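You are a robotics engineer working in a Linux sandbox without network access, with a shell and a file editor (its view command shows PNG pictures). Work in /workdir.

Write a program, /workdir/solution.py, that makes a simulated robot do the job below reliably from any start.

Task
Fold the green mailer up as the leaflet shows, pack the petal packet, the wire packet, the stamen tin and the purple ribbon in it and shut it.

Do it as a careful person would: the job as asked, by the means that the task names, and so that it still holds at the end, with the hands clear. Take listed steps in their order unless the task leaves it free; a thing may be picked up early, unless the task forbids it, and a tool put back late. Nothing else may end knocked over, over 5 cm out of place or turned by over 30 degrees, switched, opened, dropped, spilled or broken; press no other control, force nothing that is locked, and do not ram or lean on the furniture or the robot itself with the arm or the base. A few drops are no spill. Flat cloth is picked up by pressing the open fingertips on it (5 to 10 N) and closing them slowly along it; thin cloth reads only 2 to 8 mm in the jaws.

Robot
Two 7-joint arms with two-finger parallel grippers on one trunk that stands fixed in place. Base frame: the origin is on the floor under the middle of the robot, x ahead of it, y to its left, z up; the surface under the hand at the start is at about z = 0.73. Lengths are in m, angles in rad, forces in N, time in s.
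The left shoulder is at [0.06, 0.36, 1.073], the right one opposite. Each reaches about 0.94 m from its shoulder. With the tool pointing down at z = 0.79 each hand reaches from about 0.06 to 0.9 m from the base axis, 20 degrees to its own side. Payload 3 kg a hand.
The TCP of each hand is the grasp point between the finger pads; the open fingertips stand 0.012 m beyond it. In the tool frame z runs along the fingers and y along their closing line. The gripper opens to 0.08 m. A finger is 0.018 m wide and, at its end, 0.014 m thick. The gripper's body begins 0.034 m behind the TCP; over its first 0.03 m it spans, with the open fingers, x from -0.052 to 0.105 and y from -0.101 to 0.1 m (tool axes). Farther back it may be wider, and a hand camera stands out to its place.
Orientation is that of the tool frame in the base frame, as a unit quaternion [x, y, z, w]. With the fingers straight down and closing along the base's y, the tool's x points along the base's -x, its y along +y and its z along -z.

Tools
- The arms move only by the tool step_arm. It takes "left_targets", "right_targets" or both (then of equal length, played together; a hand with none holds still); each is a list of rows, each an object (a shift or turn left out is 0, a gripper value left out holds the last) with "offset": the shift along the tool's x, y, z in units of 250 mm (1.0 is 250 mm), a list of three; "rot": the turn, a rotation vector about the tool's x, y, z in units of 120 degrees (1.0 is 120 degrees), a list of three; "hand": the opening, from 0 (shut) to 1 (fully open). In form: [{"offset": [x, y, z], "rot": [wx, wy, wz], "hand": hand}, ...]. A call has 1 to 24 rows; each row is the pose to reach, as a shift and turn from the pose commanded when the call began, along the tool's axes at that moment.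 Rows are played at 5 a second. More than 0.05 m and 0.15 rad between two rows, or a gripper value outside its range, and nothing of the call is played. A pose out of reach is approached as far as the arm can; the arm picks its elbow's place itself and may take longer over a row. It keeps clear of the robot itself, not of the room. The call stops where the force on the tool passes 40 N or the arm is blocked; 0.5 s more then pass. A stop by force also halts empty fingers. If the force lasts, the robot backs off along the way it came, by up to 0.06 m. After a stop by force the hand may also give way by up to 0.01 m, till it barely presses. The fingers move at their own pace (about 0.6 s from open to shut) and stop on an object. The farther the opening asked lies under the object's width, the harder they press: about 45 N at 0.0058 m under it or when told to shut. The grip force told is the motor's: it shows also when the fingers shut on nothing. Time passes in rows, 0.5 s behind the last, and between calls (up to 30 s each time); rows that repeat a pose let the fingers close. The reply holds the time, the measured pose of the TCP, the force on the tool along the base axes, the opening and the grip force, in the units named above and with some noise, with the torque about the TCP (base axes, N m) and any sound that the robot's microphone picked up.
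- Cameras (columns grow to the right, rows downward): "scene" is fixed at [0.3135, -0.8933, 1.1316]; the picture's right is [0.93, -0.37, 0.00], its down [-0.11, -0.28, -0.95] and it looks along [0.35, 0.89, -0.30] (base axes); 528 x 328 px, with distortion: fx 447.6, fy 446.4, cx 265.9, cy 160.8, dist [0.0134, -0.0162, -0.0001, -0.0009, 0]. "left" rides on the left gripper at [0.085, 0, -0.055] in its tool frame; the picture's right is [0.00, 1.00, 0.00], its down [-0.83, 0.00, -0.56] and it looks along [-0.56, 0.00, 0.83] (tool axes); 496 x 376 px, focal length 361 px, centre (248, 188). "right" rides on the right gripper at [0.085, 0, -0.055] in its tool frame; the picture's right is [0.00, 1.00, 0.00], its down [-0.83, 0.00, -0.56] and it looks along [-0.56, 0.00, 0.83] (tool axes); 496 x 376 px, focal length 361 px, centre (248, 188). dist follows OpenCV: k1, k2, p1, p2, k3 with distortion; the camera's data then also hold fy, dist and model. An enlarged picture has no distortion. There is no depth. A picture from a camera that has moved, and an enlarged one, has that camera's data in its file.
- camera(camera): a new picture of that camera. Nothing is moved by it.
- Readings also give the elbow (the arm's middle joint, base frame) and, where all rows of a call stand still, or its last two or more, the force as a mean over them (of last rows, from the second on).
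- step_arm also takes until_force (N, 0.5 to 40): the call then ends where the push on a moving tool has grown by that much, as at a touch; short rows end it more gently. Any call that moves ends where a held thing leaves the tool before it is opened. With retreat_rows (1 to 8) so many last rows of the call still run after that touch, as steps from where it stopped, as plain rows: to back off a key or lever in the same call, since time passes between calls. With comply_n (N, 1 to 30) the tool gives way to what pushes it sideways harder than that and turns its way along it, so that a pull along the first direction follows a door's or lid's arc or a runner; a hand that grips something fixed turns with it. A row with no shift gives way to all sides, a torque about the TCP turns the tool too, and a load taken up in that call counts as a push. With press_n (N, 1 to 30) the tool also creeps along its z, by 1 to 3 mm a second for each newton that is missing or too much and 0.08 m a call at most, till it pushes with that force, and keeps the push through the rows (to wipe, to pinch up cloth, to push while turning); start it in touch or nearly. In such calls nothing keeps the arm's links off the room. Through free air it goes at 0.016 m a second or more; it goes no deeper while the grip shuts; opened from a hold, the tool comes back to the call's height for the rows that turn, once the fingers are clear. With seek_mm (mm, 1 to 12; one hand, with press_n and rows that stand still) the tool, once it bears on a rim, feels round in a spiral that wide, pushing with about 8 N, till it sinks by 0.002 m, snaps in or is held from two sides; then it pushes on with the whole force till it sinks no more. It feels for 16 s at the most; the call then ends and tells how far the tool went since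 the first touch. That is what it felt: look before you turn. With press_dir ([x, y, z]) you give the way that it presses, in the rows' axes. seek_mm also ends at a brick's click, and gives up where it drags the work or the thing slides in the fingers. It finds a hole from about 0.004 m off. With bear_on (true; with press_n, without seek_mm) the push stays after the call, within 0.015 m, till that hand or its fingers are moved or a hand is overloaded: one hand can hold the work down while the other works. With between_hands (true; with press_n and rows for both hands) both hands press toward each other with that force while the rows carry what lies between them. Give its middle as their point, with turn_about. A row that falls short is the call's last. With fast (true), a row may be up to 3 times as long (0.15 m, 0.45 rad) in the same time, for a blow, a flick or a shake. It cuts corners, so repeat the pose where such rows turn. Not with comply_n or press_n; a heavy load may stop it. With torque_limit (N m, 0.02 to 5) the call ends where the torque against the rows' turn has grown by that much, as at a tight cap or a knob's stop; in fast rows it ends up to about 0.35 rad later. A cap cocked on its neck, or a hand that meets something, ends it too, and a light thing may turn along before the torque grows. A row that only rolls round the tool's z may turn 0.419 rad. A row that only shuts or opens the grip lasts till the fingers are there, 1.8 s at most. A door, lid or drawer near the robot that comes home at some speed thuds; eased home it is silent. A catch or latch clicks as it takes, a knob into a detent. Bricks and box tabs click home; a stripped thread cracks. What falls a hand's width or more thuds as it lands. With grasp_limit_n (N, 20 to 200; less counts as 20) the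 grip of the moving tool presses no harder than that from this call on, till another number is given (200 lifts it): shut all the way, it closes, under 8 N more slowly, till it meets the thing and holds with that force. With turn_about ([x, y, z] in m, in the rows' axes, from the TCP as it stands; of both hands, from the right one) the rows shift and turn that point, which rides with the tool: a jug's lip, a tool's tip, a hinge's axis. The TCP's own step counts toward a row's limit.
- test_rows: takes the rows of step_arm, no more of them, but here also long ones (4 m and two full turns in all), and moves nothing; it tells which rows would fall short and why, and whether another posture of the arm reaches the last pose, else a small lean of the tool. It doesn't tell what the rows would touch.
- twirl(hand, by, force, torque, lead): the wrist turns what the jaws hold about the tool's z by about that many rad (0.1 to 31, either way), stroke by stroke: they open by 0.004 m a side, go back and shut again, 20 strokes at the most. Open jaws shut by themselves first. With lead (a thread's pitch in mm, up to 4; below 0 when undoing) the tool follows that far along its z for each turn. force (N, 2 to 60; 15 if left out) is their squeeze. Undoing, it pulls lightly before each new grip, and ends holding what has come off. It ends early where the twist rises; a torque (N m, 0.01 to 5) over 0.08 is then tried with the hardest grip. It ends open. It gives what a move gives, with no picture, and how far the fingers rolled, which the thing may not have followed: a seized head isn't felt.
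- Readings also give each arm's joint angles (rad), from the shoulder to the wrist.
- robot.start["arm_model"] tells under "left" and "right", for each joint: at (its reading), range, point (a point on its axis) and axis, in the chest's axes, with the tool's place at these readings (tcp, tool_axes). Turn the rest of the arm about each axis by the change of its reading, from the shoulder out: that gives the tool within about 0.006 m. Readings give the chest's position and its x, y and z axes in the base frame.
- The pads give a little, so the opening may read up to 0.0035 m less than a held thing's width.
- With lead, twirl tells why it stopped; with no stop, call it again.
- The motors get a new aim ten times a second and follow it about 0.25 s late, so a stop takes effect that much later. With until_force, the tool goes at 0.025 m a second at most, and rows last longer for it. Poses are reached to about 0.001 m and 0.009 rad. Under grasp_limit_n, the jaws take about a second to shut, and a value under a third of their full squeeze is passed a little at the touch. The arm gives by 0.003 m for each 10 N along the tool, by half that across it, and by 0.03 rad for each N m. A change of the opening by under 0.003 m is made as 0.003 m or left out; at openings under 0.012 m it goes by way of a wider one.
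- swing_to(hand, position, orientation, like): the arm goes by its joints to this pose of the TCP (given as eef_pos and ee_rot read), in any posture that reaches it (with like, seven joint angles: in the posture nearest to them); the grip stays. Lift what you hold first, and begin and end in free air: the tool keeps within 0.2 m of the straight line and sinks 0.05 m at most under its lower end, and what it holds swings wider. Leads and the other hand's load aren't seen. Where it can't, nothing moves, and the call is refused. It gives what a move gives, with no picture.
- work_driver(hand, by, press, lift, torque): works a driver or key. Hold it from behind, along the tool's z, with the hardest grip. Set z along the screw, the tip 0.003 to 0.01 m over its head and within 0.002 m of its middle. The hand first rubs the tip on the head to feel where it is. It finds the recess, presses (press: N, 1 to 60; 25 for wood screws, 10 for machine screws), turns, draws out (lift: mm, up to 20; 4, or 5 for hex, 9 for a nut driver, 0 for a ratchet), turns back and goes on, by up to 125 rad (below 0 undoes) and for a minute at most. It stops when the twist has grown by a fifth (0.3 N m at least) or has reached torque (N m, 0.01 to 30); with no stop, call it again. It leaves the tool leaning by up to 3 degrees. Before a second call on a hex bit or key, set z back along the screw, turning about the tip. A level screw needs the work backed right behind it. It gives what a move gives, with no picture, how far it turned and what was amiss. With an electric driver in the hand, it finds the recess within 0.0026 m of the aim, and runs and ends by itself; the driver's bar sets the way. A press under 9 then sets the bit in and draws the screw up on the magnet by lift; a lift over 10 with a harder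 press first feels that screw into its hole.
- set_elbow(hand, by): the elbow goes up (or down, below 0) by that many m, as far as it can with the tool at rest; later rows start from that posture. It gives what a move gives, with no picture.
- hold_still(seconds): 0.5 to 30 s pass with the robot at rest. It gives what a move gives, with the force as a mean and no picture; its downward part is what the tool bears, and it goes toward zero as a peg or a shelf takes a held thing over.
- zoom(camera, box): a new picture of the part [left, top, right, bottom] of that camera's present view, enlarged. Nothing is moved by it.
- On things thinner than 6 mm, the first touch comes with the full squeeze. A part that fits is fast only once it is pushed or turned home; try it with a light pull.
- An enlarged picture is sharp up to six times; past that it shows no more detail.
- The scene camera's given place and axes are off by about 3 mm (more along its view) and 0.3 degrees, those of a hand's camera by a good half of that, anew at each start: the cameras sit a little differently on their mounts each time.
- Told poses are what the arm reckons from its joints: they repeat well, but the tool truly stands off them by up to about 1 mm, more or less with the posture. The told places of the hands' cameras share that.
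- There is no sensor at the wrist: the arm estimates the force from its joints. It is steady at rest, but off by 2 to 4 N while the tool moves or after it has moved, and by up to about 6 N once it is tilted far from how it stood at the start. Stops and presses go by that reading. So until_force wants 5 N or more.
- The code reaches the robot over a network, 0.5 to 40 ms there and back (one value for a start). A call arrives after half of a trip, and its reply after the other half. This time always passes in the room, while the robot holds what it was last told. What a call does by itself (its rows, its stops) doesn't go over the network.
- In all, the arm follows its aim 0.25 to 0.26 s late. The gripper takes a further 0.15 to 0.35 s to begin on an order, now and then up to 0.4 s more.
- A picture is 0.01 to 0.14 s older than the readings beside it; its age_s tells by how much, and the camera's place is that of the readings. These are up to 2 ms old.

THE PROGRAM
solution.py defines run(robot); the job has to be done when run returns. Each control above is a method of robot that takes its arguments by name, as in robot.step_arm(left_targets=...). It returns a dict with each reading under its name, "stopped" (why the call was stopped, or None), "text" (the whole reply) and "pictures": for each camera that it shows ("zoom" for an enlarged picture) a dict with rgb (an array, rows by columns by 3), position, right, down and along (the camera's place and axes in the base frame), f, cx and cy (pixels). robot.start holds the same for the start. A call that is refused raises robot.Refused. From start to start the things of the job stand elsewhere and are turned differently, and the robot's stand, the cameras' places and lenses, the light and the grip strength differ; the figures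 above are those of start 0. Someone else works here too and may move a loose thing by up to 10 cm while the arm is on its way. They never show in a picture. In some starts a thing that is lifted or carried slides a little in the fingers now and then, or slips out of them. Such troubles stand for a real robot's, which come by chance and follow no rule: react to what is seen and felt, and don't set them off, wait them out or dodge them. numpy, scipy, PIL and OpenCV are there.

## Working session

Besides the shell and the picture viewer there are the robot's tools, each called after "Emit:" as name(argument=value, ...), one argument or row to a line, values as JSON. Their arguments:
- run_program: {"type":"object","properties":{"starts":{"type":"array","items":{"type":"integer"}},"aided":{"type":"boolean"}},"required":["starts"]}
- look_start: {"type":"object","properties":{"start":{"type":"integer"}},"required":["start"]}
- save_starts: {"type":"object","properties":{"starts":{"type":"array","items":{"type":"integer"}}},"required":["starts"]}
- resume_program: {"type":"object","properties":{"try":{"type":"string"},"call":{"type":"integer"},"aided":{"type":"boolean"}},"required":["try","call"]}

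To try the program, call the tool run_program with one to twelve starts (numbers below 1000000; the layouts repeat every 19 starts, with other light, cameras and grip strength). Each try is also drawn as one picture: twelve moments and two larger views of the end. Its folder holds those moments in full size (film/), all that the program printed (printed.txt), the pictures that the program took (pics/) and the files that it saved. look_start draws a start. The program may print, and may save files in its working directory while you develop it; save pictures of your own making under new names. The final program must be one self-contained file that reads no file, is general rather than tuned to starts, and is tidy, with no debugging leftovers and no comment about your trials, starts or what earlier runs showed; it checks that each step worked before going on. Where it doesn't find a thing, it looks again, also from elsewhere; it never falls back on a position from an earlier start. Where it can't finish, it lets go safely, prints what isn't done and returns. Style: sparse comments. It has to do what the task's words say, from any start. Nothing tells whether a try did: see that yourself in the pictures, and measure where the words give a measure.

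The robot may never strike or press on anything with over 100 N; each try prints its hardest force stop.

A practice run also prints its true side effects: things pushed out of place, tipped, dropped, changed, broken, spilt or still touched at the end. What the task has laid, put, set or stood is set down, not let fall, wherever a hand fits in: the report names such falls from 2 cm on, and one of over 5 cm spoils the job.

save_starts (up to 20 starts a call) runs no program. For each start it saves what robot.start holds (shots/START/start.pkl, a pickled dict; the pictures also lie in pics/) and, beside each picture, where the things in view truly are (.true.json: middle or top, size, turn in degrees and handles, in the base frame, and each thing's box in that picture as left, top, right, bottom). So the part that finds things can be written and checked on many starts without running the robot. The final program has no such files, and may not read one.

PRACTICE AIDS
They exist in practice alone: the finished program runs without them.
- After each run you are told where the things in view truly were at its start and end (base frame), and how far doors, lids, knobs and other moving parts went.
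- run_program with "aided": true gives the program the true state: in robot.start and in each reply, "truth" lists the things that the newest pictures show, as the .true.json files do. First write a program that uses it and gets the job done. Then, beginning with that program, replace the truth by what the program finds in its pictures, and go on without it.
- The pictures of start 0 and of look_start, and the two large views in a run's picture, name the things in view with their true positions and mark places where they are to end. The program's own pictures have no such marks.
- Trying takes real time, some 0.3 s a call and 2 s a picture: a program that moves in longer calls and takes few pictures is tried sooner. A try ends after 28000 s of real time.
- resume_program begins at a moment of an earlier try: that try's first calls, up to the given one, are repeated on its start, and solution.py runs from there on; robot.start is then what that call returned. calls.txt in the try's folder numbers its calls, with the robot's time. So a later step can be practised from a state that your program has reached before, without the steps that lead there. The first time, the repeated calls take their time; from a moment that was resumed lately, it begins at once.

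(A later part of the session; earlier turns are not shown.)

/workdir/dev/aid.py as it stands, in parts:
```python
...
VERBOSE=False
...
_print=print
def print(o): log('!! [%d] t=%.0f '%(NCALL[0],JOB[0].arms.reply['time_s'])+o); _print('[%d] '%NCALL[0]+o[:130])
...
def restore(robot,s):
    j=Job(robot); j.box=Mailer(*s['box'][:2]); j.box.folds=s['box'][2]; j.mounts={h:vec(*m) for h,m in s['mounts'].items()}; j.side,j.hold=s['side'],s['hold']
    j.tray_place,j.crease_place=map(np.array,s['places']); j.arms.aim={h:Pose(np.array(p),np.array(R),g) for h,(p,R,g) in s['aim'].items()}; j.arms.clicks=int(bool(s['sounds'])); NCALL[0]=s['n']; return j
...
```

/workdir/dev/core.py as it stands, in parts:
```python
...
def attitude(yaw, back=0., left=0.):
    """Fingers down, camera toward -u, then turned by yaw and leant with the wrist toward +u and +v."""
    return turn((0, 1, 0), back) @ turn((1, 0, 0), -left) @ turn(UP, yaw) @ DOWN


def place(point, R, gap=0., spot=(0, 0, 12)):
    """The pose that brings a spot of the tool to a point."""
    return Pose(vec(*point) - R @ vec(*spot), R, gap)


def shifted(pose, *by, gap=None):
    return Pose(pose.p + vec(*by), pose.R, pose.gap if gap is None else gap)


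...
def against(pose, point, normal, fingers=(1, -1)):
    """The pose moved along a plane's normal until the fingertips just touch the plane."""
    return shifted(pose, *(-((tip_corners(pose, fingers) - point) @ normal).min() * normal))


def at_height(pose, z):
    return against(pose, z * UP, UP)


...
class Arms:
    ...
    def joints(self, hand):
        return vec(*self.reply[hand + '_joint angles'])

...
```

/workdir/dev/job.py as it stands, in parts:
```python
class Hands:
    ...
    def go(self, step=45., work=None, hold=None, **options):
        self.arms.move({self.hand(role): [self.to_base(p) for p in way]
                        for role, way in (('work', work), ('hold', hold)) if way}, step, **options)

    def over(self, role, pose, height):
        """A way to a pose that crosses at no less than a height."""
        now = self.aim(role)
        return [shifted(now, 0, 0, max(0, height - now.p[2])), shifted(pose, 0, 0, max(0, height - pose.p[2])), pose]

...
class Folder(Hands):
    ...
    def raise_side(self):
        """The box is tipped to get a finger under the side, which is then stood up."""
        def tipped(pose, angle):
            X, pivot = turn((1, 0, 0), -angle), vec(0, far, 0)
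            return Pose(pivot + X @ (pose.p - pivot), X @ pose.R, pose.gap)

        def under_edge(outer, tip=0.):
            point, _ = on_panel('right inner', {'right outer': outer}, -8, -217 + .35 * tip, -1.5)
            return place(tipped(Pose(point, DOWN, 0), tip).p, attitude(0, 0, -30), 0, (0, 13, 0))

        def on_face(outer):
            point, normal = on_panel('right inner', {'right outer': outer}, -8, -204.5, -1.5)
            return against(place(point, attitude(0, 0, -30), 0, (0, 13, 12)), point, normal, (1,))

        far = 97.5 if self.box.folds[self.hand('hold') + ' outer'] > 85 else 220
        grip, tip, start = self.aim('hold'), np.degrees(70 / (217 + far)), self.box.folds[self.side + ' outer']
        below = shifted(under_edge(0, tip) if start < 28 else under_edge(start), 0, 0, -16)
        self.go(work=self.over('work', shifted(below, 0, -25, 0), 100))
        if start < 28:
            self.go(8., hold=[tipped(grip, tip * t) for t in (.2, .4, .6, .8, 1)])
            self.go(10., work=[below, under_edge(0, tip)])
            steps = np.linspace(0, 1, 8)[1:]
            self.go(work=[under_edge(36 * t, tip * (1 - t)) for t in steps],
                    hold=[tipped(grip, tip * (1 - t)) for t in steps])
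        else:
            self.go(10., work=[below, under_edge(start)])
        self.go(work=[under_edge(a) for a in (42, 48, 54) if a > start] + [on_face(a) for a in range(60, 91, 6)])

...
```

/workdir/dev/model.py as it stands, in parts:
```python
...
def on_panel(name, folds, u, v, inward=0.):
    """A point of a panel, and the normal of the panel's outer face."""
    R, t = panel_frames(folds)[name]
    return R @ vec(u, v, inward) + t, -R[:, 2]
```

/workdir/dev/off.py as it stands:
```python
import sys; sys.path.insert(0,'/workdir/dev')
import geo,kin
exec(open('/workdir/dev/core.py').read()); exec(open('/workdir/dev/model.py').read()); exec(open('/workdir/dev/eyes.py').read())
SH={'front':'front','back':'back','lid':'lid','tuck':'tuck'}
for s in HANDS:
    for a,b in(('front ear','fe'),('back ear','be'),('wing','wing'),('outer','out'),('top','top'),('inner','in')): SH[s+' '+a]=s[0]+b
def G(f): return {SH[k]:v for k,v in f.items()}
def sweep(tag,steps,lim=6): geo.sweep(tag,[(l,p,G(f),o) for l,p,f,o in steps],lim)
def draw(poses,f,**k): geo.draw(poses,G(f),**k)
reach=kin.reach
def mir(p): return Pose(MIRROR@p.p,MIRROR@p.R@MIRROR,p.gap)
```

```bash
cd /workdir; sed -n '79,94p;131,158p' runs/081_start33/log.txt | grep -v "^    q" | cut -c1-200; grep -n -B6 "^!!.*40 N" runs/081_start29/log.txt | cut -c1-200 | tail -12
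```

```text
== [71] t=130 fold the front wall
[72]   overfold_front t=133 L[2,-1,0] off(-0.2,-0.2,-0.0) 
[73]   pin t=137 L[1,-1,0] R[-1,-1,0] off(-0.3,-0.4,-0.1) 
[74]   pin t=138 L[0,0,0] R[-1,0,0] off(-0.3,-0.4,-0.1) 
[75]   press t=140 L[0,-1,0] R[-1,2,11] off(-0.3,-0.4,-0.1) 
[76]   press t=140 L[0,-1,0] R[-1,0,17] off(-0.3,-0.4,-0.1) 
[77]   overfold_front t=141 L[3,0,1] R[-1,0,18] off(-0.3,-0.4,-0.1) 
    > 78 stopped in row 15 (right hand): the force on the tool passed its limit at 40 N (the readings are from after the stop); the commanded pose is now the measured one
[78]   overfold_front t=145 L[0,-1,5] R[-1,0,0] off(4.4,-0.9,-1.6) front=137 lfe=-4 rfe=-4
!! [78] t=145 trying to fold the front wall: a hand was stopped: stopped in row 15 (right hand): the force on the tool passed its limit at 40 N (the readin
[79]   back_off t=147 L[0,0,2]e(-0.4,0.3,-2.0|0.3) R[-2,0,0] off(12.0,-1.6,-4.1) front=132 lfe=-1 rfe=-1
[80]   back_off t=148 L[2,0,-2]e(-0.4,0.1,-2.3|0.5) R[-2,0,1] off(28.6,1.4,-11.8) front=72
[81]   back_off t=149 L[2,-1,-2]e(-0.3,0.0,-2.4|0.5) R[-1,-1,0] off(28.6,1.4,-11.8) 
[82]   back_off t=150 L[2,0,-2]e(-0.2,-0.1,-2.5|0.6) R[-1,-2,-2] off(28.5,1.4,-11.8) 
[85] LOOK 14 440/455 (425,-234,-12.3) front=73 err(-0.0,0.1,-0.2) 
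== [121] t=236 fold the right front ear
[122]   fold_front_ear t=240 L[1,-1,4]e(1.5,0.2,1.8|0.7)w2.7/44N R[0,0,0] off(-0.6,0.6,0.1) back=86
[123]   fold_front_ear t=243 L[0,3,6]w2.7/45N R[1,-2,0] off(-0.7,0.7,0.1) rfe=147
[125]   fold_front_ear t=252 L[1,1,5]e(1.9,0.2,1.5|0.4)w2.7/45N R[0,0,-2] off(-0.8,0.3,0.1) rfe=86
[127] LOOK 18 171/192 (515,-236,-0.1) rfe=85 err(1.0,-0.4,-0.1) 
== [127] t=256 lock the right side
[128]   raise_side t=260 L[0,-1,5]e(2.0,0.1,1.4|0.4)w2.7/44N R[-1,0,-1]w0.0/34N off(-1.0,0.2,0.1) 
[129]   raise_side t=261 L[0,1,-1]w2.7/44N R[0,0,-2]w0.0/34N off(-1.1,5.5,-0.0) tilt9 front=80 lo=2
[130]   raise_side t=263 L[0,-1,-1]e(1.3,0.6,-0.7|0.1)w2.7/45N R[1,-1,-2]w0.0/34N off(-0.5,6.2,0.2) tilt9 
[131]   raise_side t=265 L[1,2,6]w2.7/44N R[-1,-2,-1]w0.0/34N off(-0.4,0.1,0.2) front=87
[132]   raise_side t=267 L[1,-1,4]e(1.5,-0.2,1.9|0.7)w2.7/44N R[-1,0,0]w0.0/34N off(-0.8,-0.1,0.4) 
[133]   lock_side t=271 L[0,1,6]w2.7/44N R[0,-1,0] off(-0.9,-0.2,0.2) 
[134]   seat_tabs t=272 L[1,-2,5]w2.7/45N R[-1,-1,0] off(-1.2,-0.3,0.1) back=88
[135]   seat_tabs t=274 L[1,-3,5]w2.7/45N R[1,-1,0] off(-1.2,-0.4,0.1) 
[136]   seat_tabs t=277 L[1,-2,6]w2.7/44N R[0,-1,0] off(-1.2,-0.3,0.1) 
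[137]   seat_tabs t=278 L[1,-2,5]w2.7/45N R[0,-3,0] off(-1.2,-0.3,0.1) 
[138]   press t=279 L[1,0,4]e(1.5,-0.1,1.9|0.3)w2.7/45N R[0,-2,0] off(-1.2,-0.3,0.1) 
[139]   press t=280 L[1,-2,4]e(1.5,-0.0,1.9|0.2)w2.7/44N R[0,-2,1] off(-1.3,-0.3,0.1) 
[140]   press t=282 L[1,-1,5]e(1.7,-0.0,1.9|0.2)w2.7/45N R[4,-2,9] off(-1.3,-0.4,0.1) 
[141]   press t=282 L[2,-1,4]e(1.8,-0.0,1.9|0.1)w2.7/45N R[3,-2,12] off(-1.5,-0.4,-0.1) 
[142]   seat_tabs t=283 L[2,-2,4]e(1.4,0.1,1.9|0.2)w2.7/45N R[-1,-2,-1] off(-1.3,-0.2,0.1) 
[143]   seat_tabs t=286 L[1,-2,5]w2.7/44N R[0,1,0] off(-1.2,-0.3,0.2) rfe=88
[144]   seat_tabs t=287 L[2,-2,4]w2.7/45N R[0,-2,0] off(-1.2,-0.3,0.1) rfe=86
[145]   press t=288 L[1,0,6]w2.7/44N R[1,-1,0] off(-1.2,-0.3,0.1) 
[146]   press t=290 L[1,-1,6]w2.7/44N R[1,-2,1] off(-1.3,-0.3,0.1) 
[147]   press t=291 L[3,-2,4]w2.7/45N R[3,-1,11] off(-1.3,-0.4,0.1) 
[148]   seat_tabs t=291 L[3,-3,4]w2.7/44N R[-1,0,-3] off(-1.3,-0.3,0.1) 
75-[79]   pinch_up_front t=117 L[-1,4,19]w63.6/8N off(1.0,-0.3,0.1) front=6
76-    > 80 stopped in row 7 (left hand): the force on the tool passed its limit at 40 N (the readings are from after the stop); the commanded pose is now the measured one
77-[80]   pinch_up_front t=119 L[-3,1,5] off(10.3,-0.0,-0.5) front=10
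78:!! [80] t=119 trying to lift the front wall: a hand was stopped: stopped in row 7 (left hand): the force on the tool passed its limit at 40 N (the readings
--
138-[141]   press t=237 L[0,-2,-2] R[-1,-2,10] off(-0.0,0.1,0.1) 
139-[142]   press t=238 L[0,-2,-2] R[-1,-2,18] off(-0.0,0.1,0.1) 
140-[143]   press t=238 L[0,-2,-2] R[-3,-2,23] off(0.1,0.1,0.0) 
141-[144]   overfold_front t=239 L[0,0,-2] R[-3,-2,23] off(0.2,0.1,-0.0) 
142-    > 145 stopped in row 15 (right hand): the force on the tool passed its limit at 40 N (the readings are from after the stop); the commanded pose is now the measured one
143-[145]   overfold_front t=243 L[-2,1,5] R[0,1,3] off(4.3,-0.8,-1.4) front=136 lfe=-5 rfe=-5
144:!! [145] t=243 trying to fold the front wall: a hand was stopped: stopped in row 15 (right hand): the force on the tool passed its limit at 40 N (the readin
```

```bash
cd /workdir; for d in runs/080_* runs/081_*; do echo $d; grep "raise_side" $d/log.txt | awk 'NR%5==2||NR%5==3||NR%5==4' | sed -E 's/ +raise_side t=[0-9]+//; s/e\([^)]*\)//g; s/w[0-9.]+\/[0-9]+N//g' | cut -c1-100 | paste - - - | cut -c1-250; done
```

```text
runs/080_start20
[145] L[-2,1,-2] R[-1,0,1] off(-0.8,0.8,-0.5) tilt11 front=82 lo=2 lt=3 li=2	[146] L[-3,3,-2] R[0,0,0] off(-0.8,1.9,-0.5) tilt11 ro=5 rt=3 ri=3	[147] L[0,2,0] R[0,-1,1] off(0.3,-0.9,0.3) front=88 lo=1 lt=1 ro=28 rt=9 ri=8
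[195] L[-2,1,-1] R[1,2,-1] off(-0.4,-5.9,-0.0) tilt13 	[196] L[-1,2,-1] R[0,1,0] off(-0.2,-6.6,-0.1) tilt13 lo=3	[197] L[-2,1,-2] R[-1,0,2] off(0.3,-0.3,-0.4) lo=27 lt=9 li=8
runs/080_start23
[142] L[-1,0,0] R[0,1,0] off(0.9,2.7,-0.2) tilt11 front=82 lo=3 lt=3 li=2	[143] L[-1,2,0] R[2,-1,-2] off(0.6,3.2,-0.0) tilt11 ro=4 rt=2 ri=2	[144] L[-1,2,2] R[0,-3,-1] off(0.9,-0.6,0.3) front=88 lo=1 ro=27 rt=9 ri=8
[190] L[-2,1,0] R[1,1,-1] off(1.0,-6.2,0.1) tilt13 	[191] L[-1,0,0] R[0,1,0] off(1.0,-6.6,0.1) tilt13 	[192] L[0,0,0] R[0,-2,-2] off(0.8,-1.0,-0.3) tilt1 lo=27 lt=9 li=8
runs/080_start25
[158] L[-2,3,-1] R[1,0,1] off(1.1,1.5,-0.4) tilt11 front=82 lo=4 lt=2 li=2	[159] L[-1,4,-1] R[0,1,-1] off(1.1,2.7,-0.4) tilt11 ro=4 rt=2 ri=2	[160] L[-1,2,2] R[0,0,0] off(1.6,-0.5,0.2) front=88 lo=1 ro=27 rt=8 ri=8
[198] L[-1,2,0] R[3,1,-1] off(1.1,-7.4,-0.0) tilt13 	[199] L[-1,3,0] R[3,1,-1] off(1.1,-7.4,-0.0) tilt13 	[200] L[-1,4,0] R[-1,-2,-2] off(1.3,-2.5,-0.2) tilt1 lo=25 lt=9 li=8
runs/080_start27
[145] L[0,0,1] R[-1,-1,1] off(1.7,4.4,-0.6) tilt11 front=82 lo=4 lt=2 li=2	[146] L[1,1,1] R[-2,0,0] off(2.1,5.3,-0.6) tilt11 ro=4 rt=2	[147] L[0,1,3] R[0,-2,0] off(2.0,2.1,0.1) front=88 lo=1 ro=26 rt=9 ri=8
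[195] L[1,1,1] R[-1,-1,0] off(0.6,-7.5,-0.1) tilt13 	[196] L[0,1,0] R[-1,0,0] off(0.8,-7.9,-0.2) tilt13 	[197] L[2,3,2] R[-1,-3,1] off(1.4,-3.0,-0.5) tilt1 lo=26 lt=9 li=8
runs/080_start30
[144] L[-1,-3,-2] R[1,0,2] off(0.2,3.4,-0.2) tilt11 front=82 lo=3 lt=3 li=2	[145] L[-2,-3,-1] R[0,-1,1] off(-0.3,4.2,-0.2) tilt11 ro=3	[146] L[-2,1,1] R[1,-2,2] off(0.3,1.3,0.4) front=88 lo=1 ro=26 rt=10 ri=8
[187] L[-1,-2,-1] R[1,0,1] off(0.4,-5.4,-0.1) tilt13 	[188] L[0,-2,-3] R[2,1,1] off(0.3,-5.7,-0.1) tilt13 lo=4	[189] L[-1,0,-2] R[1,-2,2] off(0.8,0.1,-0.4) lo=27 lt=8 li=8
runs/080_start35
[130] L[1,-2,-2] R[-2,1,-1] off(1.2,4.0,-0.1) tilt11 front=82 lo=3 lt=3 li=2	[131] L[2,-2,-1] R[-1,1,-2] off(1.2,4.4,-0.2) tilt11 ro=3	[132] L[1,2,2] R[-2,-2,-1] off(1.7,1.9,0.2) front=88 lo=1 lt=1 ro=26 rt=10 ri=9
[229] L[0,-1,0] R[-2,1,-1] off(0.7,-6.8,-0.2) tilt13 	[230] L[0,-1,-2] R[-3,0,-1] off(0.8,-7.2,-0.3) tilt13 	[231] L[0,1,0] R[-2,-1,0] off(0.8,-1.2,-0.6) tilt1 lo=26 lt=9 li=8
runs/081_start19
[127] L[0,0,2] R[-1,-2,1] off(-0.0,4.1,-0.4) tilt11 front=82 lo=4 lt=2 li=2	[128] L[0,1,3] R[-1,-2,0] off(0.5,5.2,-0.3) tilt11 ro=4 rt=2	[129] L[-1,2,4] R[-1,-5,1] off(0.6,2.5,0.2) front=88 lo=1 ro=25 rt=10 ri=9
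[168] L[0,0,2] R[-1,-2,1] off(1.4,-6.6,-0.5) tilt13 	[169] L[0,0,3] R[-1,-2,0] off(0.8,-6.7,-0.3) tilt13 lo=3	[170] L[0,0,1] R[0,-2,1] off(1.5,-0.2,-0.1) lo=27 lt=9 li=8
runs/081_start21
[128] L[3,3,-4] R[-1,-2,2] off(0.3,3.2,-0.3) tilt11 front=82 lo=4 lt=2 li=2	[129] L[4,2,-3] R[-1,-3,2] off(0.9,4.3,-0.2) tilt11 ro=3 rt=2	[130] L[1,4,3] R[1,-4,2] off(0.4,1.2,0.2) front=88 lo=1 ro=26 rt=9 ri=8
[172] L[1,3,-3] R[2,0,1] off(1.0,-7.0,0.1) tilt13 	[173] L[4,0,-2] R[2,-1,0] off(1.0,-7.5,-0.0) tilt13 	[174] L[2,2,-4] R[0,-4,3] off(1.6,-2.3,-0.4) lo=26 lt=9 li=8
runs/081_start22
[128] L[-1,-3,-1] R[1,1,0] off(1.6,4.2,-0.5) tilt11 front=82 lo=3 lt=3 li=2	[129] L[1,-3,-1] R[1,0,-1] off(1.8,4.9,-0.5) tilt11 ro=2	[130] L[-1,-1,2] R[0,-2,-2] off(2.0,1.8,0.1) front=88 lo=1 ro=26 rt=9 ri=8
[177] L[0,-2,0] R[1,2,-2] off(1.0,-7.3,-0.0) tilt13 	[178] L[-1,-2,-1] R[1,1,-2] off(0.7,-7.1,-0.1) tilt13 	[179] L[-1,0,-1] R[0,-2,-1] off(1.0,-1.3,-0.2) lo=26 lt=9 li=8
runs/081_start24
[172] L[0,1,1] R[0,-3,1] off(1.8,0.2,-0.0) tilt11 front=81 lo=4 lt=3 li=2	[173] L[0,3,1] R[-1,-2,-2] off(1.9,1.2,-0.3) tilt11 ro=5 rt=3 ri=2	[174] L[0,1,2] R[-1,-3,-1] off(1.6,-2.8,0.2) front=88 lo=1 ro=28 rt=8 ri=7
[220] L[1,1,2] R[1,-3,-1] off(2.2,-5.3,0.0) tilt13 	[221] L[0,2,-2] R[1,-3,-1] off(2.1,-5.5,0.3) tilt13 lo=4	[222] L[0,3,0] R[-1,-3,2] off(2.7,0.8,-0.2) tilt1 lo=28 lt=9 li=8
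runs/081_start26
[153] L[0,0,-1] R[0,0,-1] off(-1.4,2.5,-0.5) tilt11 front=82 lo=2 lt=3 li=2	[154] L[1,0,-1] R[1,-2,-3] off(-0.7,3.4,-0.3) tilt11 ro=4 rt=2 ri=2	[155] L[1,1,3] R[1,-2,-1] off(-1.0,0.0,0.1) front=88 lo=1 ro=26 rt=9 ri=8
[196] L[1,0,1] R[0,0,-2] off(0.3,-5.4,-0.1) tilt13 	[197] L[1,1,-1] R[0,-1,-2] off(0.4,-6.0,-0.0) tilt13 lo=4	[198] L[0,1,-1] R[2,-2,0] off(-0.0,-0.8,-0.3) tilt1 lo=26 lt=9 li=8
runs/081_start28
[125] L[0,1,0] R[-3,-1,0] off(-0.5,3.2,-0.3) tilt11 front=82 lo=2 lt=3 li=3	[126] L[-1,2,0] R[-1,-2,-2] off(-0.4,3.8,-0.3) tilt11 ro=3 rt=2 ri=2	[127] L[1,3,3] R[-4,-3,-1] off(1.1,0.9,0.2) front=88 lo=1 lt=1 ro=26 rt=9 ri=8
[177] L[0,1,1] R[-3,-1,-1] off(-0.9,-6.6,-0.1) tilt13 	[178] L[2,2,0] R[-2,-1,-1] off(-0.9,-7.0,-0.1) tilt13 	[179] L[1,3,1] R[-3,-3,0] off(-0.3,-1.1,-0.5) tilt1 lo=26 lt=8 li=8
runs/081_start29
[198] L[-1,-1,-2] R[-1,-1,-2] off(0.0,3.3,-0.2) tilt11 front=82 lo=2 lt=4 li=3	[199] L[-1,0,-2] R[-1,-1,-1] off(0.3,4.5,-0.1) tilt11 ro=3	[200] L[0,2,2] R[0,-2,-1] off(0.9,0.8,0.3) front=88 lo=1 lt=1 ro=27 rt=9 ri=8
[241] L[0,0,-2] R[0,-1,0] off(-0.1,-6.5,-0.2) tilt13 	[242] L[0,0,-2] R[1,-2,-1] off(0.1,-6.6,-0.1) tilt13 lo=3	[243] L[0,2,-3] R[-1,-1,-1] off(0.2,-0.3,-0.1) lo=26 lt=9 li=8
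runs/081_start31
[126] L[1,2,0] R[2,0,-1] off(0.5,2.5,-0.3) tilt11 front=81 lo=4 lt=2 li=2	[127] L[1,2,0] R[3,0,-2] off(0.5,3.3,-0.3) tilt11 ro=3 rt=2 ri=2	[128] L[1,4,2] R[1,-3,-2] off(1.0,-0.4,0.3) front=88 lo=1 ro=26 rt=10 ri=9
[175] L[1,1,1] R[0,1,-4] off(-0.2,-6.4,0.1) tilt12 	[176] L[1,1,-1] R[1,2,-4] off(-0.2,-6.6,0.1) tilt12 	[177] L[2,3,-1] R[-5,0,13] off(0.5,-0.6,-0.1) lo=26 lt=9 li=8
runs/081_start32
[125] L[1,0,-2] R[1,-1,0] off(-0.3,2.3,-0.2) tilt11 front=81 lo=4 lt=2 li=2	[126] L[0,1,-2] R[1,0,-1] off(-0.0,3.4,-0.2) tilt11 ro=3 rt=2 ri=2	[127] L[0,3,4] R[0,-2,-1] off(-0.0,-0.1,0.4) front=88 lo=1 ro=26 rt=10 ri=9
[166] L[-1,-1,-1] R[1,1,-1] off(1.4,-7.1,0.1) tilt13 	[167] L[-1,-1,-2] R[0,1,-2] off(1.4,-7.5,-0.1) tilt13 	[168] L[-1,2,-2] R[1,-2,0] off(1.3,-1.7,-0.3) tilt1 lo=25 lt=10 li=8
runs/081_start33
[129] L[0,1,-1] R[0,0,-2] off(-1.1,5.5,-0.0) tilt9 front=80 lo=2	[130] L[0,-1,-1] R[1,-1,-2] off(-0.5,6.2,0.2) tilt9 	[131] L[1,2,6] R[-1,-2,-1] off(-0.4,0.1,0.2) front=87
[181] L[0,-1,0] R[-1,-1,-1] off(-1.1,3.1,-0.1) tilt11 front=82 lt=3 li=3	[182] L[1,0,-1] R[0,-1,-2] off(-0.4,4.3,0.1) tilt11 ro=4 rt=2	[183] L[2,1,7] R[-2,-2,0] off(-0.5,1.6,0.5) front=87 lt=1 ro=26 rt=10 ri=9
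[225] L[1,0,1] R[-2,-1,-2] off(-0.2,-7.1,0.0) tilt13 	[226] L[2,-2,-1] R[-2,-2,-2] off(-0.3,-7.5,-0.0) tilt13 	[227] L[1,2,-1] R[0,-3,-1] off(-0.3,-1.1,-0.4) tilt1 lo=25 lt=10 li=8
```

```bash
cd /workdir; cat dev/geo.py | sed -n 1,99p | cut -c1-220; for d in runs/081_*; do awk '/^== .*fold the front wall/{c++} /^== .*fold the back wall/{exit} c>=1' $d/log.txt | grep overfold_front | tail -2 | head -1 | cut -c1-130; done
```

```text
import numpy as np, cv2
from scipy.spatial.transform import Rotation as Rot
D=np.pi/180
def mirror(P): return [(u,-v) for u,v in P]
def flip(P): return [(-u,v) for u,v in P]
EAR=[(59.5,92.5),(112,92.5),(111,119),(96.5,145),(64,145),(59.5,140)]
WING=[(117.5,84.5),(217.5,84.5),(200.5,133.5),(164,133.5),(143,121),(127,108),(119,95)]
PAN={'base':(None,None,None,[(-56.5,-95.5),(56.5,-95.5),(56.5,95.5),(-56.5,95.5)]),
 'front':('base',(-56.5,0),(-1,0),[(-114.5,-93),(-56.5,-93),(-56.5,93),(-114.5,93)]),
 'back':('base',(56.5,0),(1,0),[(114.5,-93),(56.5,-93),(56.5,93),(114.5,93)]),
 'lid':('back',(114.5,0),(1,0),[(114.5,-85),(224,-85),(224,85),(114.5,85)]),
 'tuck':('lid',(224,0),(1,0),[(224,-80),(254,-80),(270,-74),(276,-58),(276,58),(270,74),(254,80),(224,80)])}
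for s,n in((1,'l'),(-1,'r')):
    m=(lambda P:P) if s>0 else mirror
    PAN[n+'fe']=('front',(0,92.5*s),(0,s),m(flip(EAR))); PAN[n+'be']=('back',(0,92.5*s),(0,s),m(EAR))
    PAN[n+'wing']=('lid',(0,84.5*s),(0,s),m(WING))
    PAN[n+'out']=('base',(0,96*s),(0,s),m([(-58,96),(58,96),(58,154),(-58,154)]))
    PAN[n+'top']=(n+'out',(0,154*s),(0,s),m([(-54,154),(54,154),(54,160.5),(-54,160.5)]))
    PAN[n+'in']=(n+'top',(0,160.5*s),(0,s),m([(-54,160.5),(54,160.5),(50.5,217),(40,220),(-40,220),(-50.5,217)]))
def frames(ang):
    T={}
    for n,(par,h,d,P) in PAN.items():
        if par is None: T[n]=(np.eye(3),np.array([0,0,1.5])); continue
        R0,t0=T[par]; ax=np.cross([*d,0],[0,0,1.]); R=Rot.from_rotvec(ax*ang.get(n,0)*D).as_matrix(); h=np.array([*h,0.])
        T[n]=(R0@R,t0+R0@(h-R@h))
    return T
def polyd(Q,P):
    P=np.array(P,float); d=np.full(len(Q),1e9); ins=np.zeros(len(Q),bool)
    for a,b in zip(P,np.roll(P,-1,0)):
        e=b-a; t=np.clip((Q-a)@e/(e@e),0,1); d=np.minimum(d,np.hypot(*(Q-a-t[:,None]*e).T))
        if e[1]: ins^=((a[1]>Q[:,1])!=(b[1]>Q[:,1]))&(Q[:,0]<a[0]+(Q[:,1]-a[1])*e[0]/e[1])
    return np.where(ins,-d,d)
def loft(secs,st=3):
    out=[]
    for (z0,*a),(z1,*b) in zip(secs,secs[1:]):
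        for t in np.linspace(0,1,int(abs(z1-z0)/st)+2):
            x0,x1,y0,y1=np.array(a)*(1-t)+np.array(b)*t; z=z0+(z1-z0)*t
            xs=np.linspace(x0,x1,int((x1-x0)/st)+2); ys=np.linspace(y0,y1,int((y1-y0)/st)+2)
            X,Y=np.meshgrid(xs,ys); m=np.ones(X.shape,bool)
            if 0<t<1: m[1:-1,1:-1]=False
            out.append(np.c_[X[m],Y[m],np.full(m.sum(),z)])
    return np.vstack(out)
def cyl(a,b,r,st=6):
    a,b=np.array(a,float),np.array(b,float); d=b-a; L=np.linalg.norm(d); d/=L
    x=np.cross(d,[.3,.5,.8]); x/=np.linalg.norm(x); y=np.cross(d,x); t=np.linspace(0,2*np.pi,int(6.28*r/st)+4)
    return np.vstack([a+d*s+r*(np.cos(t)[:,None]*x+np.sin(t)[:,None]*y) for s in np.linspace(0,L,int(L/st)+2)])
FIXED={'body':loft([(-34,-19,19,-98,98),(-42,-22,22,-101,101),(-105,-29,29,-96,96)],4),'box':loft([(-45,-52,-29,-22,22),(-81,-52,-29,-22,22)]),
 'cam':np.vstack([loft([(-50,92,100,-13,13),(-65,75,110,-13,13),(-82,86,94,-13,13)]),cyl((28,0,-93),(80,0,-73),6,3)]),'wrist':cyl((0,0,-105),(0,0,-270),50),'bulge':loft([(-107,-24,24,-92,-40),(-160,-24,24,-88,-40)],4)}
_h={}
def hand(w):
    w=round(w)
    if w not in _h:
        t=loft([(12,-6,6,0,13),(8,-9,9,0,13),(-5,-9,9,0,13)],2); f=loft([(-5.5,-9,9,6,15),(-22,-10.5,10.5,11,24.5),(-34,-10.5,10.5,11,24.5)],2)
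        o=np.array([0,w/2,0]); m=np.array([1,-1,1])
        _h[w]=dict(FIXED,**{'tip+':t+o,'tip-':(t+o)*m,'fl+':f+o,'fl-':(f+o)*m})
    return _h[w]
MIRRORED=[False]
def cloud(pose):
    p,R,w=pose; return {k:(v*(1,-1,1) if MIRRORED[0] or R[0,1]>.5 and p[1]>0 else v)@R.T+p for k,v in hand(w).items()}
def clear(pose,ang,other=None,lim=6):
    T=frames(ang); out={}; C=cloud(pose)
    for k,X in C.items():
        out[k,'table']=X[:,2].min()
        for n,(R,t) in T.items():
            Q=(X-t)@R; m=np.abs(Q[:,2])<lim+1.5
            if not m.any(): continue
            a=polyd(Q[m,:2],PAN[n][3]); b=np.abs(Q[m,2])-1.5
            out[k,n]=np.where((a>0)&(b>0),np.hypot(a,b),np.maximum(a,b)).min()
    if other is not None:
        from scipy.spatial import cKDTree
        O=cloud(other); tr=cKDTree(np.vstack(list(O.values())))
        for k,X in C.items(): out[k,'other']=tr.query(X[::2],distance_upper_bound=40)[0].min()-12
    return {k:round(float(v),1) for k,v in out.items() if v<lim}
def sweep(tag,steps,lim=6):
    """steps: (label,pose,ang,other)"""
    W={}
    for lab,pose,ang,other in steps:
        for k,v in clear(pose,ang,other,lim).items():
            w=W.setdefault(k,[v,lab,lab,lab]); w[3]=lab
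            if v<w[0]: w[0],w[1]=v,lab
    print(tag+':','; '.join('%s/%s %.1f@%s[%s..%s]'%(*k,*w) for k,w in W.items()))
def draw(poses,ang,fn='/tmp/d.png',views=((0,0),(90,0),(0,90),(-40,25)),S=1.1):
    ims=[]
    for az,el in views:
        V=Rot.from_euler('zy',[-az,-el],degrees=True).as_matrix(); im=np.full((480,520,3),255,'u1')
        pr=lambda X:np.c_[260-(X@V.T)[:,1]*S,(360 if el<80 else 260)-(X@V.T)[:,2]*S].astype('i4')
        for n,(R,t) in frames(ang).items():
            cv2.polylines(im,[pr(np.c_[np.array(PAN[n][3],float),np.zeros(len(PAN[n][3]))]@R.T+t)],True,(0,140,0),2)
        for pose,c in zip(poses,((200,80,0),(0,60,200))):
            for k,X in cloud(pose).items(): cv2.polylines(im,[cv2.convexHull(pr(X))],True,c,1)
        ims.append(im)
    cv2.imwrite(fn,np.vstack([np.hstack(ims[:2]),np.hstack(ims[2:])]) if len(ims)==4 else np.hstack(ims))
def Rx(a): return Rot.from_euler('x',a*D).as_matrix()
def Ry(a): return Rot.from_euler('y',a*D).as_matrix()
def Rz(a): return Rot.from_euler('z',a*D).as_matrix()
DOWN=np.diag([-1.,1,-1]); A=lambda *a: np.array(a,float)
def cs(a): return np.cos(a*D),np.sin(a*D)
def ori(yaw,lu=0,lv=0): return Ry(lu)@Rx(-lv)@Rz(yaw)@DOWN
def at(p,R,e=(0,0,12),w=0): return (A(*p)-R@A(*e),R,w)
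[77]   overfold_front t=139 L[-9,1,13] R[3,0,20] off(2.4,0.5,-1.3) front=141 lfe=-10 rfe=-10
[78]   overfold_front t=140 L[-5,3,8] R[2,0,20] off(2.7,-0.8,-0.9) front=141 lfe=-10 rfe=-10
[77]   overfold_front t=138 L[-7,-2,7] R[1,-1,18] off(2.0,0.0,-0.8) front=140 lfe=-10 rfe=-10
[122]   overfold_front t=208 L[-8,3,9] R[1,-2,21] off(2.6,-0.1,-0.3) front=140 lfe=-10 rfe=-10
[103]   overfold_front t=176 L[-7,1,7] R[4,-1,19] off(1.9,-0.0,-1.5) front=140 lfe=-10 rfe=-10
[74]   overfold_front t=133 L[-7,2,8] R[-1,-2,17] off(2.7,0.1,-1.4) front=140 lfe=-9 rfe=-9
[144]   overfold_front t=239 L[0,0,-2] R[-3,-2,23] off(0.2,0.1,-0.0) 
[76]   overfold_front t=139 L[-9,6,8] R[3,2,20] off(1.3,-0.3,-0.4) front=141 lfe=-11 rfe=-11
[75]   overfold_front t=140 L[-9,2,10] R[0,-2,18] off(3.0,-0.2,-0.8) front=141 lfe=-10 rfe=-10
[77]   overfold_front t=141 L[3,0,1] R[-1,0,18] off(-0.3,-0.4,-0.1) 
```

```bash
cd /workdir; cat > /tmp/a.py <<'E'
exec(open('/workdir/dev/off.py').read())
R, gap, spot = attitude(90, 1.5, -22), 30, (0, -28, 12)
def on_face(angle):
    point, normal = on_panel('front', {'front': angle}, -105, -74, -1.5)
    return against(place(point, R, gap, spot), point, normal)
for pu,pv,lean,left in ((15,58,10,0),(22,58,10,0),(22,58,16,0),(20,58,10,6),(20,58,14,6)):
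    pin=at_height(place((pu,pv,70),attitude(0,lean,left),80),0)
    st=[(a,on_face(a),{'front':min(a,146),'back':52,'left front ear':-8,'right front ear':-8},pin) for a in (120,130,140,150)]
    print(pu,pv,lean,left); sweep('work',st,12); sweep('pin',[(a,pin,f,None) for a,_,f,_ in st],12)
pin=at_height(place((15,58,70),attitude(0,10),80),0)
draw([on_face(150),pin],{'front':143,'back':52})
E
python3 /tmp/a.py; grep -h "LOOK" runs/081_start29/log.txt | sed -n 7,10p | cut -c1-100; for d in runs/081_*; do grep -A0 "LOOK.*back=5" $d/log.txt | head -1 | cut -c1-90; done
```

```text
15 58 10 0
work: tip-/front -1.5@150[120..150]; tip-/rfe 7.0@150[120..150]; fl-/front 6.1@120[120..150]; fl-/rfe 8.3@120[120..150]
pin: box/back 11.8@120[120..150]; tip+/table 0.0@120[120..150]; tip+/base 2.5@120[120..150]; tip+/lout -1.5@120[120..150]; tip-/table 0.0@120[120..150]; tip-/base -1.5@120[120..150]
22 58 10 0
work: tip-/front -1.5@150[120..150]; tip-/rfe 7.0@150[120..150]; fl-/front 6.1@120[120..150]; fl-/rfe 8.3@120[120..150]
pin: box/back 6.3@120[120..150]; box/lid 7.9@120[120..150]; box/lwing 10.3@120[120..150]; tip+/table 0.0@120[120..150]; tip+/base 2.5@120[120..150]; tip+/lout -1.5@120[120..150]; tip-/table 0.0@120[120..150]; tip-/base -1.5@120[120..150]
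22 58 16 0
work: tip-/front -1.5@150[120..150]; tip-/rfe 7.0@150[120..150]; fl-/front 6.1@120[120..150]; fl-/rfe 8.3@120[120..150]
pin: box/back -1.1@120[120..150]; box/lid 1.9@120[120..150]; box/lwing 5.4@120[120..150]; tip+/table 0.0@120[120..150]; tip+/base 2.5@120[120..150]; tip+/lout -1.5@120[120..150]; tip-/table 0.0@120[120..150]; tip-/base -1.5@120[120..150]
20 58 10 6
work: tip-/front -1.5@150[120..150]; tip-/rfe 7.0@150[120..150]; fl-/front 6.1@120[120..150]; fl-/rfe 8.3@120[120..150]
pin: box/back 10.0@120[120..150]; box/lid 10.8@120[120..150]; box/lbe 12.0@120[120..150]; tip+/table 0.0@120[120..150]; tip+/base 2.3@120[120..150]; tip+/lout -1.5@120[120..150]; tip-/table 9.6@120[120..150]; tip-/base 6.6@120[120..150]
20 58 14 6
work: tip-/front -1.5@150[120..150]; tip-/rfe 7.0@150[120..150]; fl-/front 6.1@120[120..150]; fl-/rfe 8.3@120[120..150]
pin: box/back 5.2@120[120..150]; box/lid 6.9@120[120..150]; box/lbe 8.4@120[120..150]; box/lwing 8.2@120[120..150]; tip+/table 0.0@120[120..150]; tip+/base 2.3@120[120..150]; tip+/lout -1.5@120[120..150]; tip-/table 9.4@120[120..150]; tip-/base 6.4@120[120..150]
[102] LOOK 15 500/510 (499,-203,32.0) front=22 err(0.1,0.4,0.0) 
[118] LOOK 16 475/492 (501,-202,32.8) front=74 err(0.3,0.0,-0.0) 
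[137] LOOK 17 443/457 (466,-250,-0.5) front=31 back=52 err(-0.1,0.3,-0.1) 
[153] LOOK 18 436/452 (486,-248,-10.1) front=73 err(-0.4,-0.1,-0.2) 
[69] LOOK 13 436/457 (514,-200,-0.5) front=31 back=52 err(-0.3,-0.3,-0.0) 
[71] LOOK 13 435/456 (436,-199,-0.6) front=34 back=52 err(-0.4,0.6,0.2) 
[70] LOOK 13 441/461 (540,-249,-0.5) front=34 back=51 err(-0.1,0.2,0.3) 
[115] LOOK 16 467/493 (385,-200,-0.8) front=32 back=52 err(-1.9,0.6,-0.1) 
[96] LOOK 15 437/454 (496,-238,-0.5) front=30 back=52 err(1.4,0.1,0.2) 
[67] LOOK 13 443/457 (514,-247,-0.5) front=31 back=52 err(0.2,-0.1,0.0) 
[137] LOOK 17 443/457 (466,-250,-0.5) front=31 back=52 err(-0.1,0.3,-0.1) 
[69] LOOK 13 438/454 (412,-249,-0.7) front=33 back=52 err(-0.1,0.9,-0.0) 
[68] LOOK 13 442/461 (413,-200,-1.0) front=33 back=51 err(-0.8,0.2,-0.3) 
[71] LOOK 13 453/476 (396,-235,-0.5) front=32 back=50 err(0.2,0.0,0.0) 
```

View /tmp/d.png

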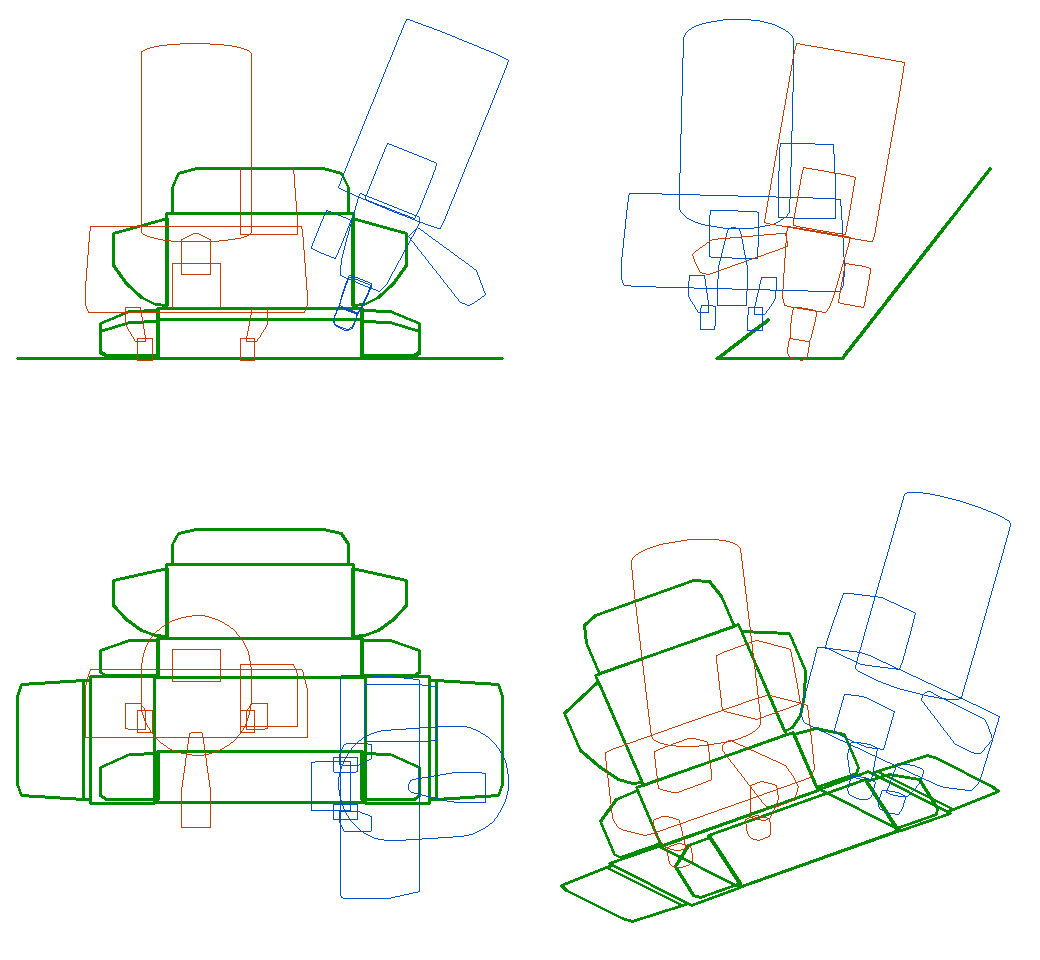

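```bash
cd /workdir; sed -i 's/else under_edge(start), 0, 0, -16)/else under_edge(start), 0, 0, -24)/' dev/job.py; cat > /tmp/x.py <<'E'
def run(robot):
    global VERBOSE; VERBOSE=True
    self=j=restore(robot,STATE)
    self.side='left'
    R, gap, spot = attitude(90, 1.5, -22), 30, (0, -28, 12)
    def on_edge(angle):
        point, _ = on_panel('front', {'front': angle}, -113, -74, -1.5)
        return at_height(place(point, R, gap, spot), max(point[2] - 12, 2))
    def on_face(angle):
        point, normal = on_panel('front', {'front': angle}, -105, -74, -1.5)
        return against(place(point, R, gap, spot), point, normal)
    start = min(self.box.folds['front'], 82)
    ready = shifted(on_edge(start), -10, 0, 0)
    self.go(work=self.over('work', shifted(ready, 0, 0, 15), 90))
    self.pin('hold', place((15, 58, 70), attitude(0, 10), 80))
    self.go(8., work=[ready])
    self.go(work=[on_edge(a) for a in np.arange(start, 90, 8)] + [on_face(a) for a in range(90, 121, 10)],exact=False)
    for a in range(125,156,5):
        self.go(work=[on_face(a)],exact=False); _print(a, self.arms.reply['left_elbow'], self.arms.reply['right_elbow'], self.arms.joints('left'), self.arms.joints('right'), self.arms.reply['right_wrist_torque'])
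E
dev/b 081_start33 71 /tmp/x.py
```

```text
(no output)
```

Emit:
resume_program(
  try="081_start33",
  call=71,
  aided=true,
)

```text
start 33: the program ran to its end; ended at 149 s after 14 calls; force stops 0; side effects: parcel is still touched; parcel front is still touched; parcel right side is still touched; picture: runs/082_start33/film.png
truly, at the start (base frame, m): green mailer middle [0.395, -0.201, 0.731], turned -75.0 degrees; petal packet middle [0.615, 0.079, 0.745], turned -162.0 degrees; green mailer inside top [0.399, -0.2, 0.733], turned -75.0 degrees; wire packet middle [0.589, 0.16, 0.744], turned -162.0 degrees; stamen tin middle [0.748, 0.122, 0.745], turned 108.0 degrees; purple ribbon middle [0.722, 0.203, 0.745], turned -72.0 degrees; green mailer back wall middle [0.477, -0.178, 0.731], turned to -0.0 degrees (shut 90.0, open 0.0); green mailer lid middle [0.558, -0.156, 0.731], turned to -0.0 degrees (shut 90.0, open 0.0); green mailer right back ear middle [0.507, -0.292, 0.731], turned to 0.0 degrees (shut 90.0, open 0.0); parts board middle [0.66, 0.136, 0.733], turned 108.0 degrees; green mailer right lid wing middle [0.587, -0.258, 0.731], turned to 0.0 degrees (shut 90.0, open 0.0); green mailer right outer wall middle [0.428, -0.322, 0.731], turned to -0.0 degrees (shut 90.0, open 0.0); green mailer left back ear middle [0.445, -0.066, 0.731], turned to 0.0 degrees (shut 90.0, open 0.0); green mailer right wall top middle [0.437, -0.353, 0.731], turned to 0.0 degrees (shut 90.0, open 0.0); green mailer left lid wing middle [0.531, -0.054, 0.731], turned to 0.0 degrees (shut 90.0, open 0.0); green mailer tuck flap middle [0.636, -0.135, 0.731], turned to -0.0 degrees (shut 90.0, open 0.0)
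truly, at the end (base frame, m): green mailer middle [0.398, -0.235, 0.731], turned -91.0 degrees; petal packet middle [0.615, 0.079, 0.745], turned -162.0 degrees; green mailer inside top [0.402, -0.235, 0.733], turned -91.0 degrees; wire packet middle [0.589, 0.16, 0.744], turned -162.0 degrees; stamen tin middle [0.748, 0.122, 0.745], turned 108.0 degrees; purple ribbon middle [0.722, 0.203, 0.745], turned -72.0 degrees; green mailer left front ear middle [0.361, -0.118, 0.755], turned to -20.0 degrees (shut 90.0, open 0.0); green mailer right outer wall middle [0.394, -0.36, 0.731], turned to 0.0 degrees (shut 90.0, open 0.0); green mailer front wall middle [0.364, -0.234, 0.748], turned to 144.3 degrees (shut 90.0, open 0.0); green mailer left outer wall middle [0.401, -0.11, 0.732], turned to 0.1 degrees (shut 90.0, open 0.0); green mailer right front ear middle [0.356, -0.35, 0.755], turned to -20.0 degrees (shut 90.0, open 0.0); green mailer back wall middle [0.472, -0.237, 0.754], turned to 51.5 degrees (shut 90.0, open 0.0); green mailer right back ear middle [0.468, -0.354, 0.753], turned to 0.4 degrees (shut 90.0, open 0.0); green mailer right wall top middle [0.394, -0.392, 0.731], turned to 0.0 degrees (shut 90.0, open 0.0); green mailer left inner wall middle [0.402, -0.046, 0.732], turned to -0.0 degrees (shut 90.0, open 0.0); green mailer right inner wall middle [0.393, -0.424, 0.732], turned to -0.0 degrees (shut 90.0, open 0.0)
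truly, parts that move: green mailer back wall turns from 90 (shut) to 0 (open) degrees: -0 at the start, -0 to 102.9 on the way, 51.5 at the end; green mailer lid turns from 90 (shut) to 0 (open) degrees: -0 at the start, -0 to 2.4 on the way, 2.4 at the end; green mailer right back ear turns from 90 (shut) to 0 (open) degrees: 0 at the start, 0 to 0.5 on the way, 0.4 at the end; green mailer right lid wing turns from 90 (shut) to 0 (open) degrees: 0 at the start, 0 to 0.9 on the way, 0.9 at the end; green mailer right outer wall turns from 90 (shut) to 0 (open) degrees: -0 at the start, -0 to 0.7 on the way, 0 at the end; green mailer left back ear turns from 90 (shut) to 0 (open) degrees: 0 at the start, 0 to 0 on the way, 0 at the end; green mailer right wall top turns from 90 (shut) to 0 (open) degrees: 0 at the start, 0 to 0 on the way, 0 at the end; green mailer left lid wing turns from 90 (shut) to 0 (open) degrees: 0 at the start, 0 to 0.1 on the way, 0.1 at the end
[72]   run t=133 L[1,0,2] off(-0.2,-0.2,-0.0) front=32 back=52
[73]   pin t=136 L[1,-1,-1] R[-1,-2,-1] off(-0.3,-0.4,-0.1) lid=2
[74]   pin t=138 L[1,-1,-1] R[-1,-1,0] off(-0.3,-0.4,-0.1) 
[75]   press t=139 L[1,-1,0] R[-1,1,12] off(-0.3,-0.4,-0.1) 
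[76]   press t=140 L[1,-1,0] R[0,0,18] off(-0.3,-0.4,-0.1) 
[77]   run t=141 L[0,1,1] R[-1,0,18] off(-0.3,-0.4,-0.1) 
[78]   run t=144 L[-5,-1,0]e(-2.0,0.2,-0.1|0.2) R[0,1,18] off(0.5,-0.3,-0.5) front=117
[79]   run t=145 L[-4,1,1]e(-1.6,0.3,-0.4|0.2) R[1,0,17] off(0.6,-0.2,-0.5) front=123
125 [0.2289, 0.181, 1.2869] [0.2549, -0.3969, 1.333] [ 0.681  0.614  0.403  2.238  0.365  0.023 -0.955] [-0.346  0.408  0.391  2.667 -0.51   0.297  0.55 ] [0.14, -0.14, -0.07]
[80]   run t=145 L[-4,0,3] R[0,0,17] off(0.6,-0.2,-0.5) front=127
130 [0.2311, 0.1808, 1.2859] [0.2549, -0.3969, 1.333] [ 0.677  0.621  0.401  2.232  0.361  0.023 -0.958] [-0.346  0.408  0.391  2.667 -0.51   0.297  0.55 ] [0.14, -0.16, -0.09]
[81]   run t=146 L[-3,2,3]e(-2.0,0.4,0.1|0.2) R[1,0,17] off(0.6,-0.1,-0.5) front=132
135 [0.234, 0.1801, 1.2832] [0.2549, -0.3969, 1.333] [ 0.674  0.632  0.4    2.222  0.358  0.023 -0.963] [-0.346  0.408  0.389  2.667 -0.51   0.297  0.55 ] [0.12, -0.15, -0.1]
[82]   run t=147 L[-5,2,3] R[1,0,17] off(0.8,-0.1,-0.6) front=136 lfe=-2 rfe=-2
140 [0.2348, 0.1799, 1.2811] [0.2549, -0.3969, 1.333] [ 0.672  0.639  0.398  2.217  0.354  0.024 -0.965] [-0.346  0.408  0.389  2.667 -0.51   0.297  0.55 ] [0.16, -0.16, -0.13]
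[83]   run t=148 L[-5,2,6] R[2,0,16] off(1.3,-0.1,-0.8) front=138 lfe=-6 rfe=-6
145 [0.2369, 0.1789, 1.2789] [0.2549, -0.3969, 1.333] [ 0.672  0.646  0.393  2.208  0.351  0.023 -0.967] [-0.347  0.408  0.391  2.667 -0.51   0.297  0.55 ] [0.11, -0.18, -0.14]
[84]   run t=148 L[-7,2,8] R[1,0,17] off(1.5,-0.2,-0.9) front=141 lfe=-13 rfe=-13
150 [0.238, 0.178, 1.2771] [0.2549, -0.3969, 1.333] [ 0.672  0.654  0.389  2.203  0.347  0.019 -0.969] [-0.346  0.408  0.389  2.667 -0.51   0.297  0.55 ] [0.1, -0.18, -0.12]
[85]   run t=149 L[-8,3,10] R[1,-1,17] off(1.5,-0.2,-0.9) front=144 lfe=-20 rfe=-20
155 [0.2401, 0.1771, 1.2748] [0.2549, -0.3969, 1.333] [ 0.674  0.661  0.387  2.197  0.344  0.016 -0.97 ] [-0.346  0.408  0.389  2.665 -0.511  0.297  0.55 ] [0.09, -0.19, -0.15]
```

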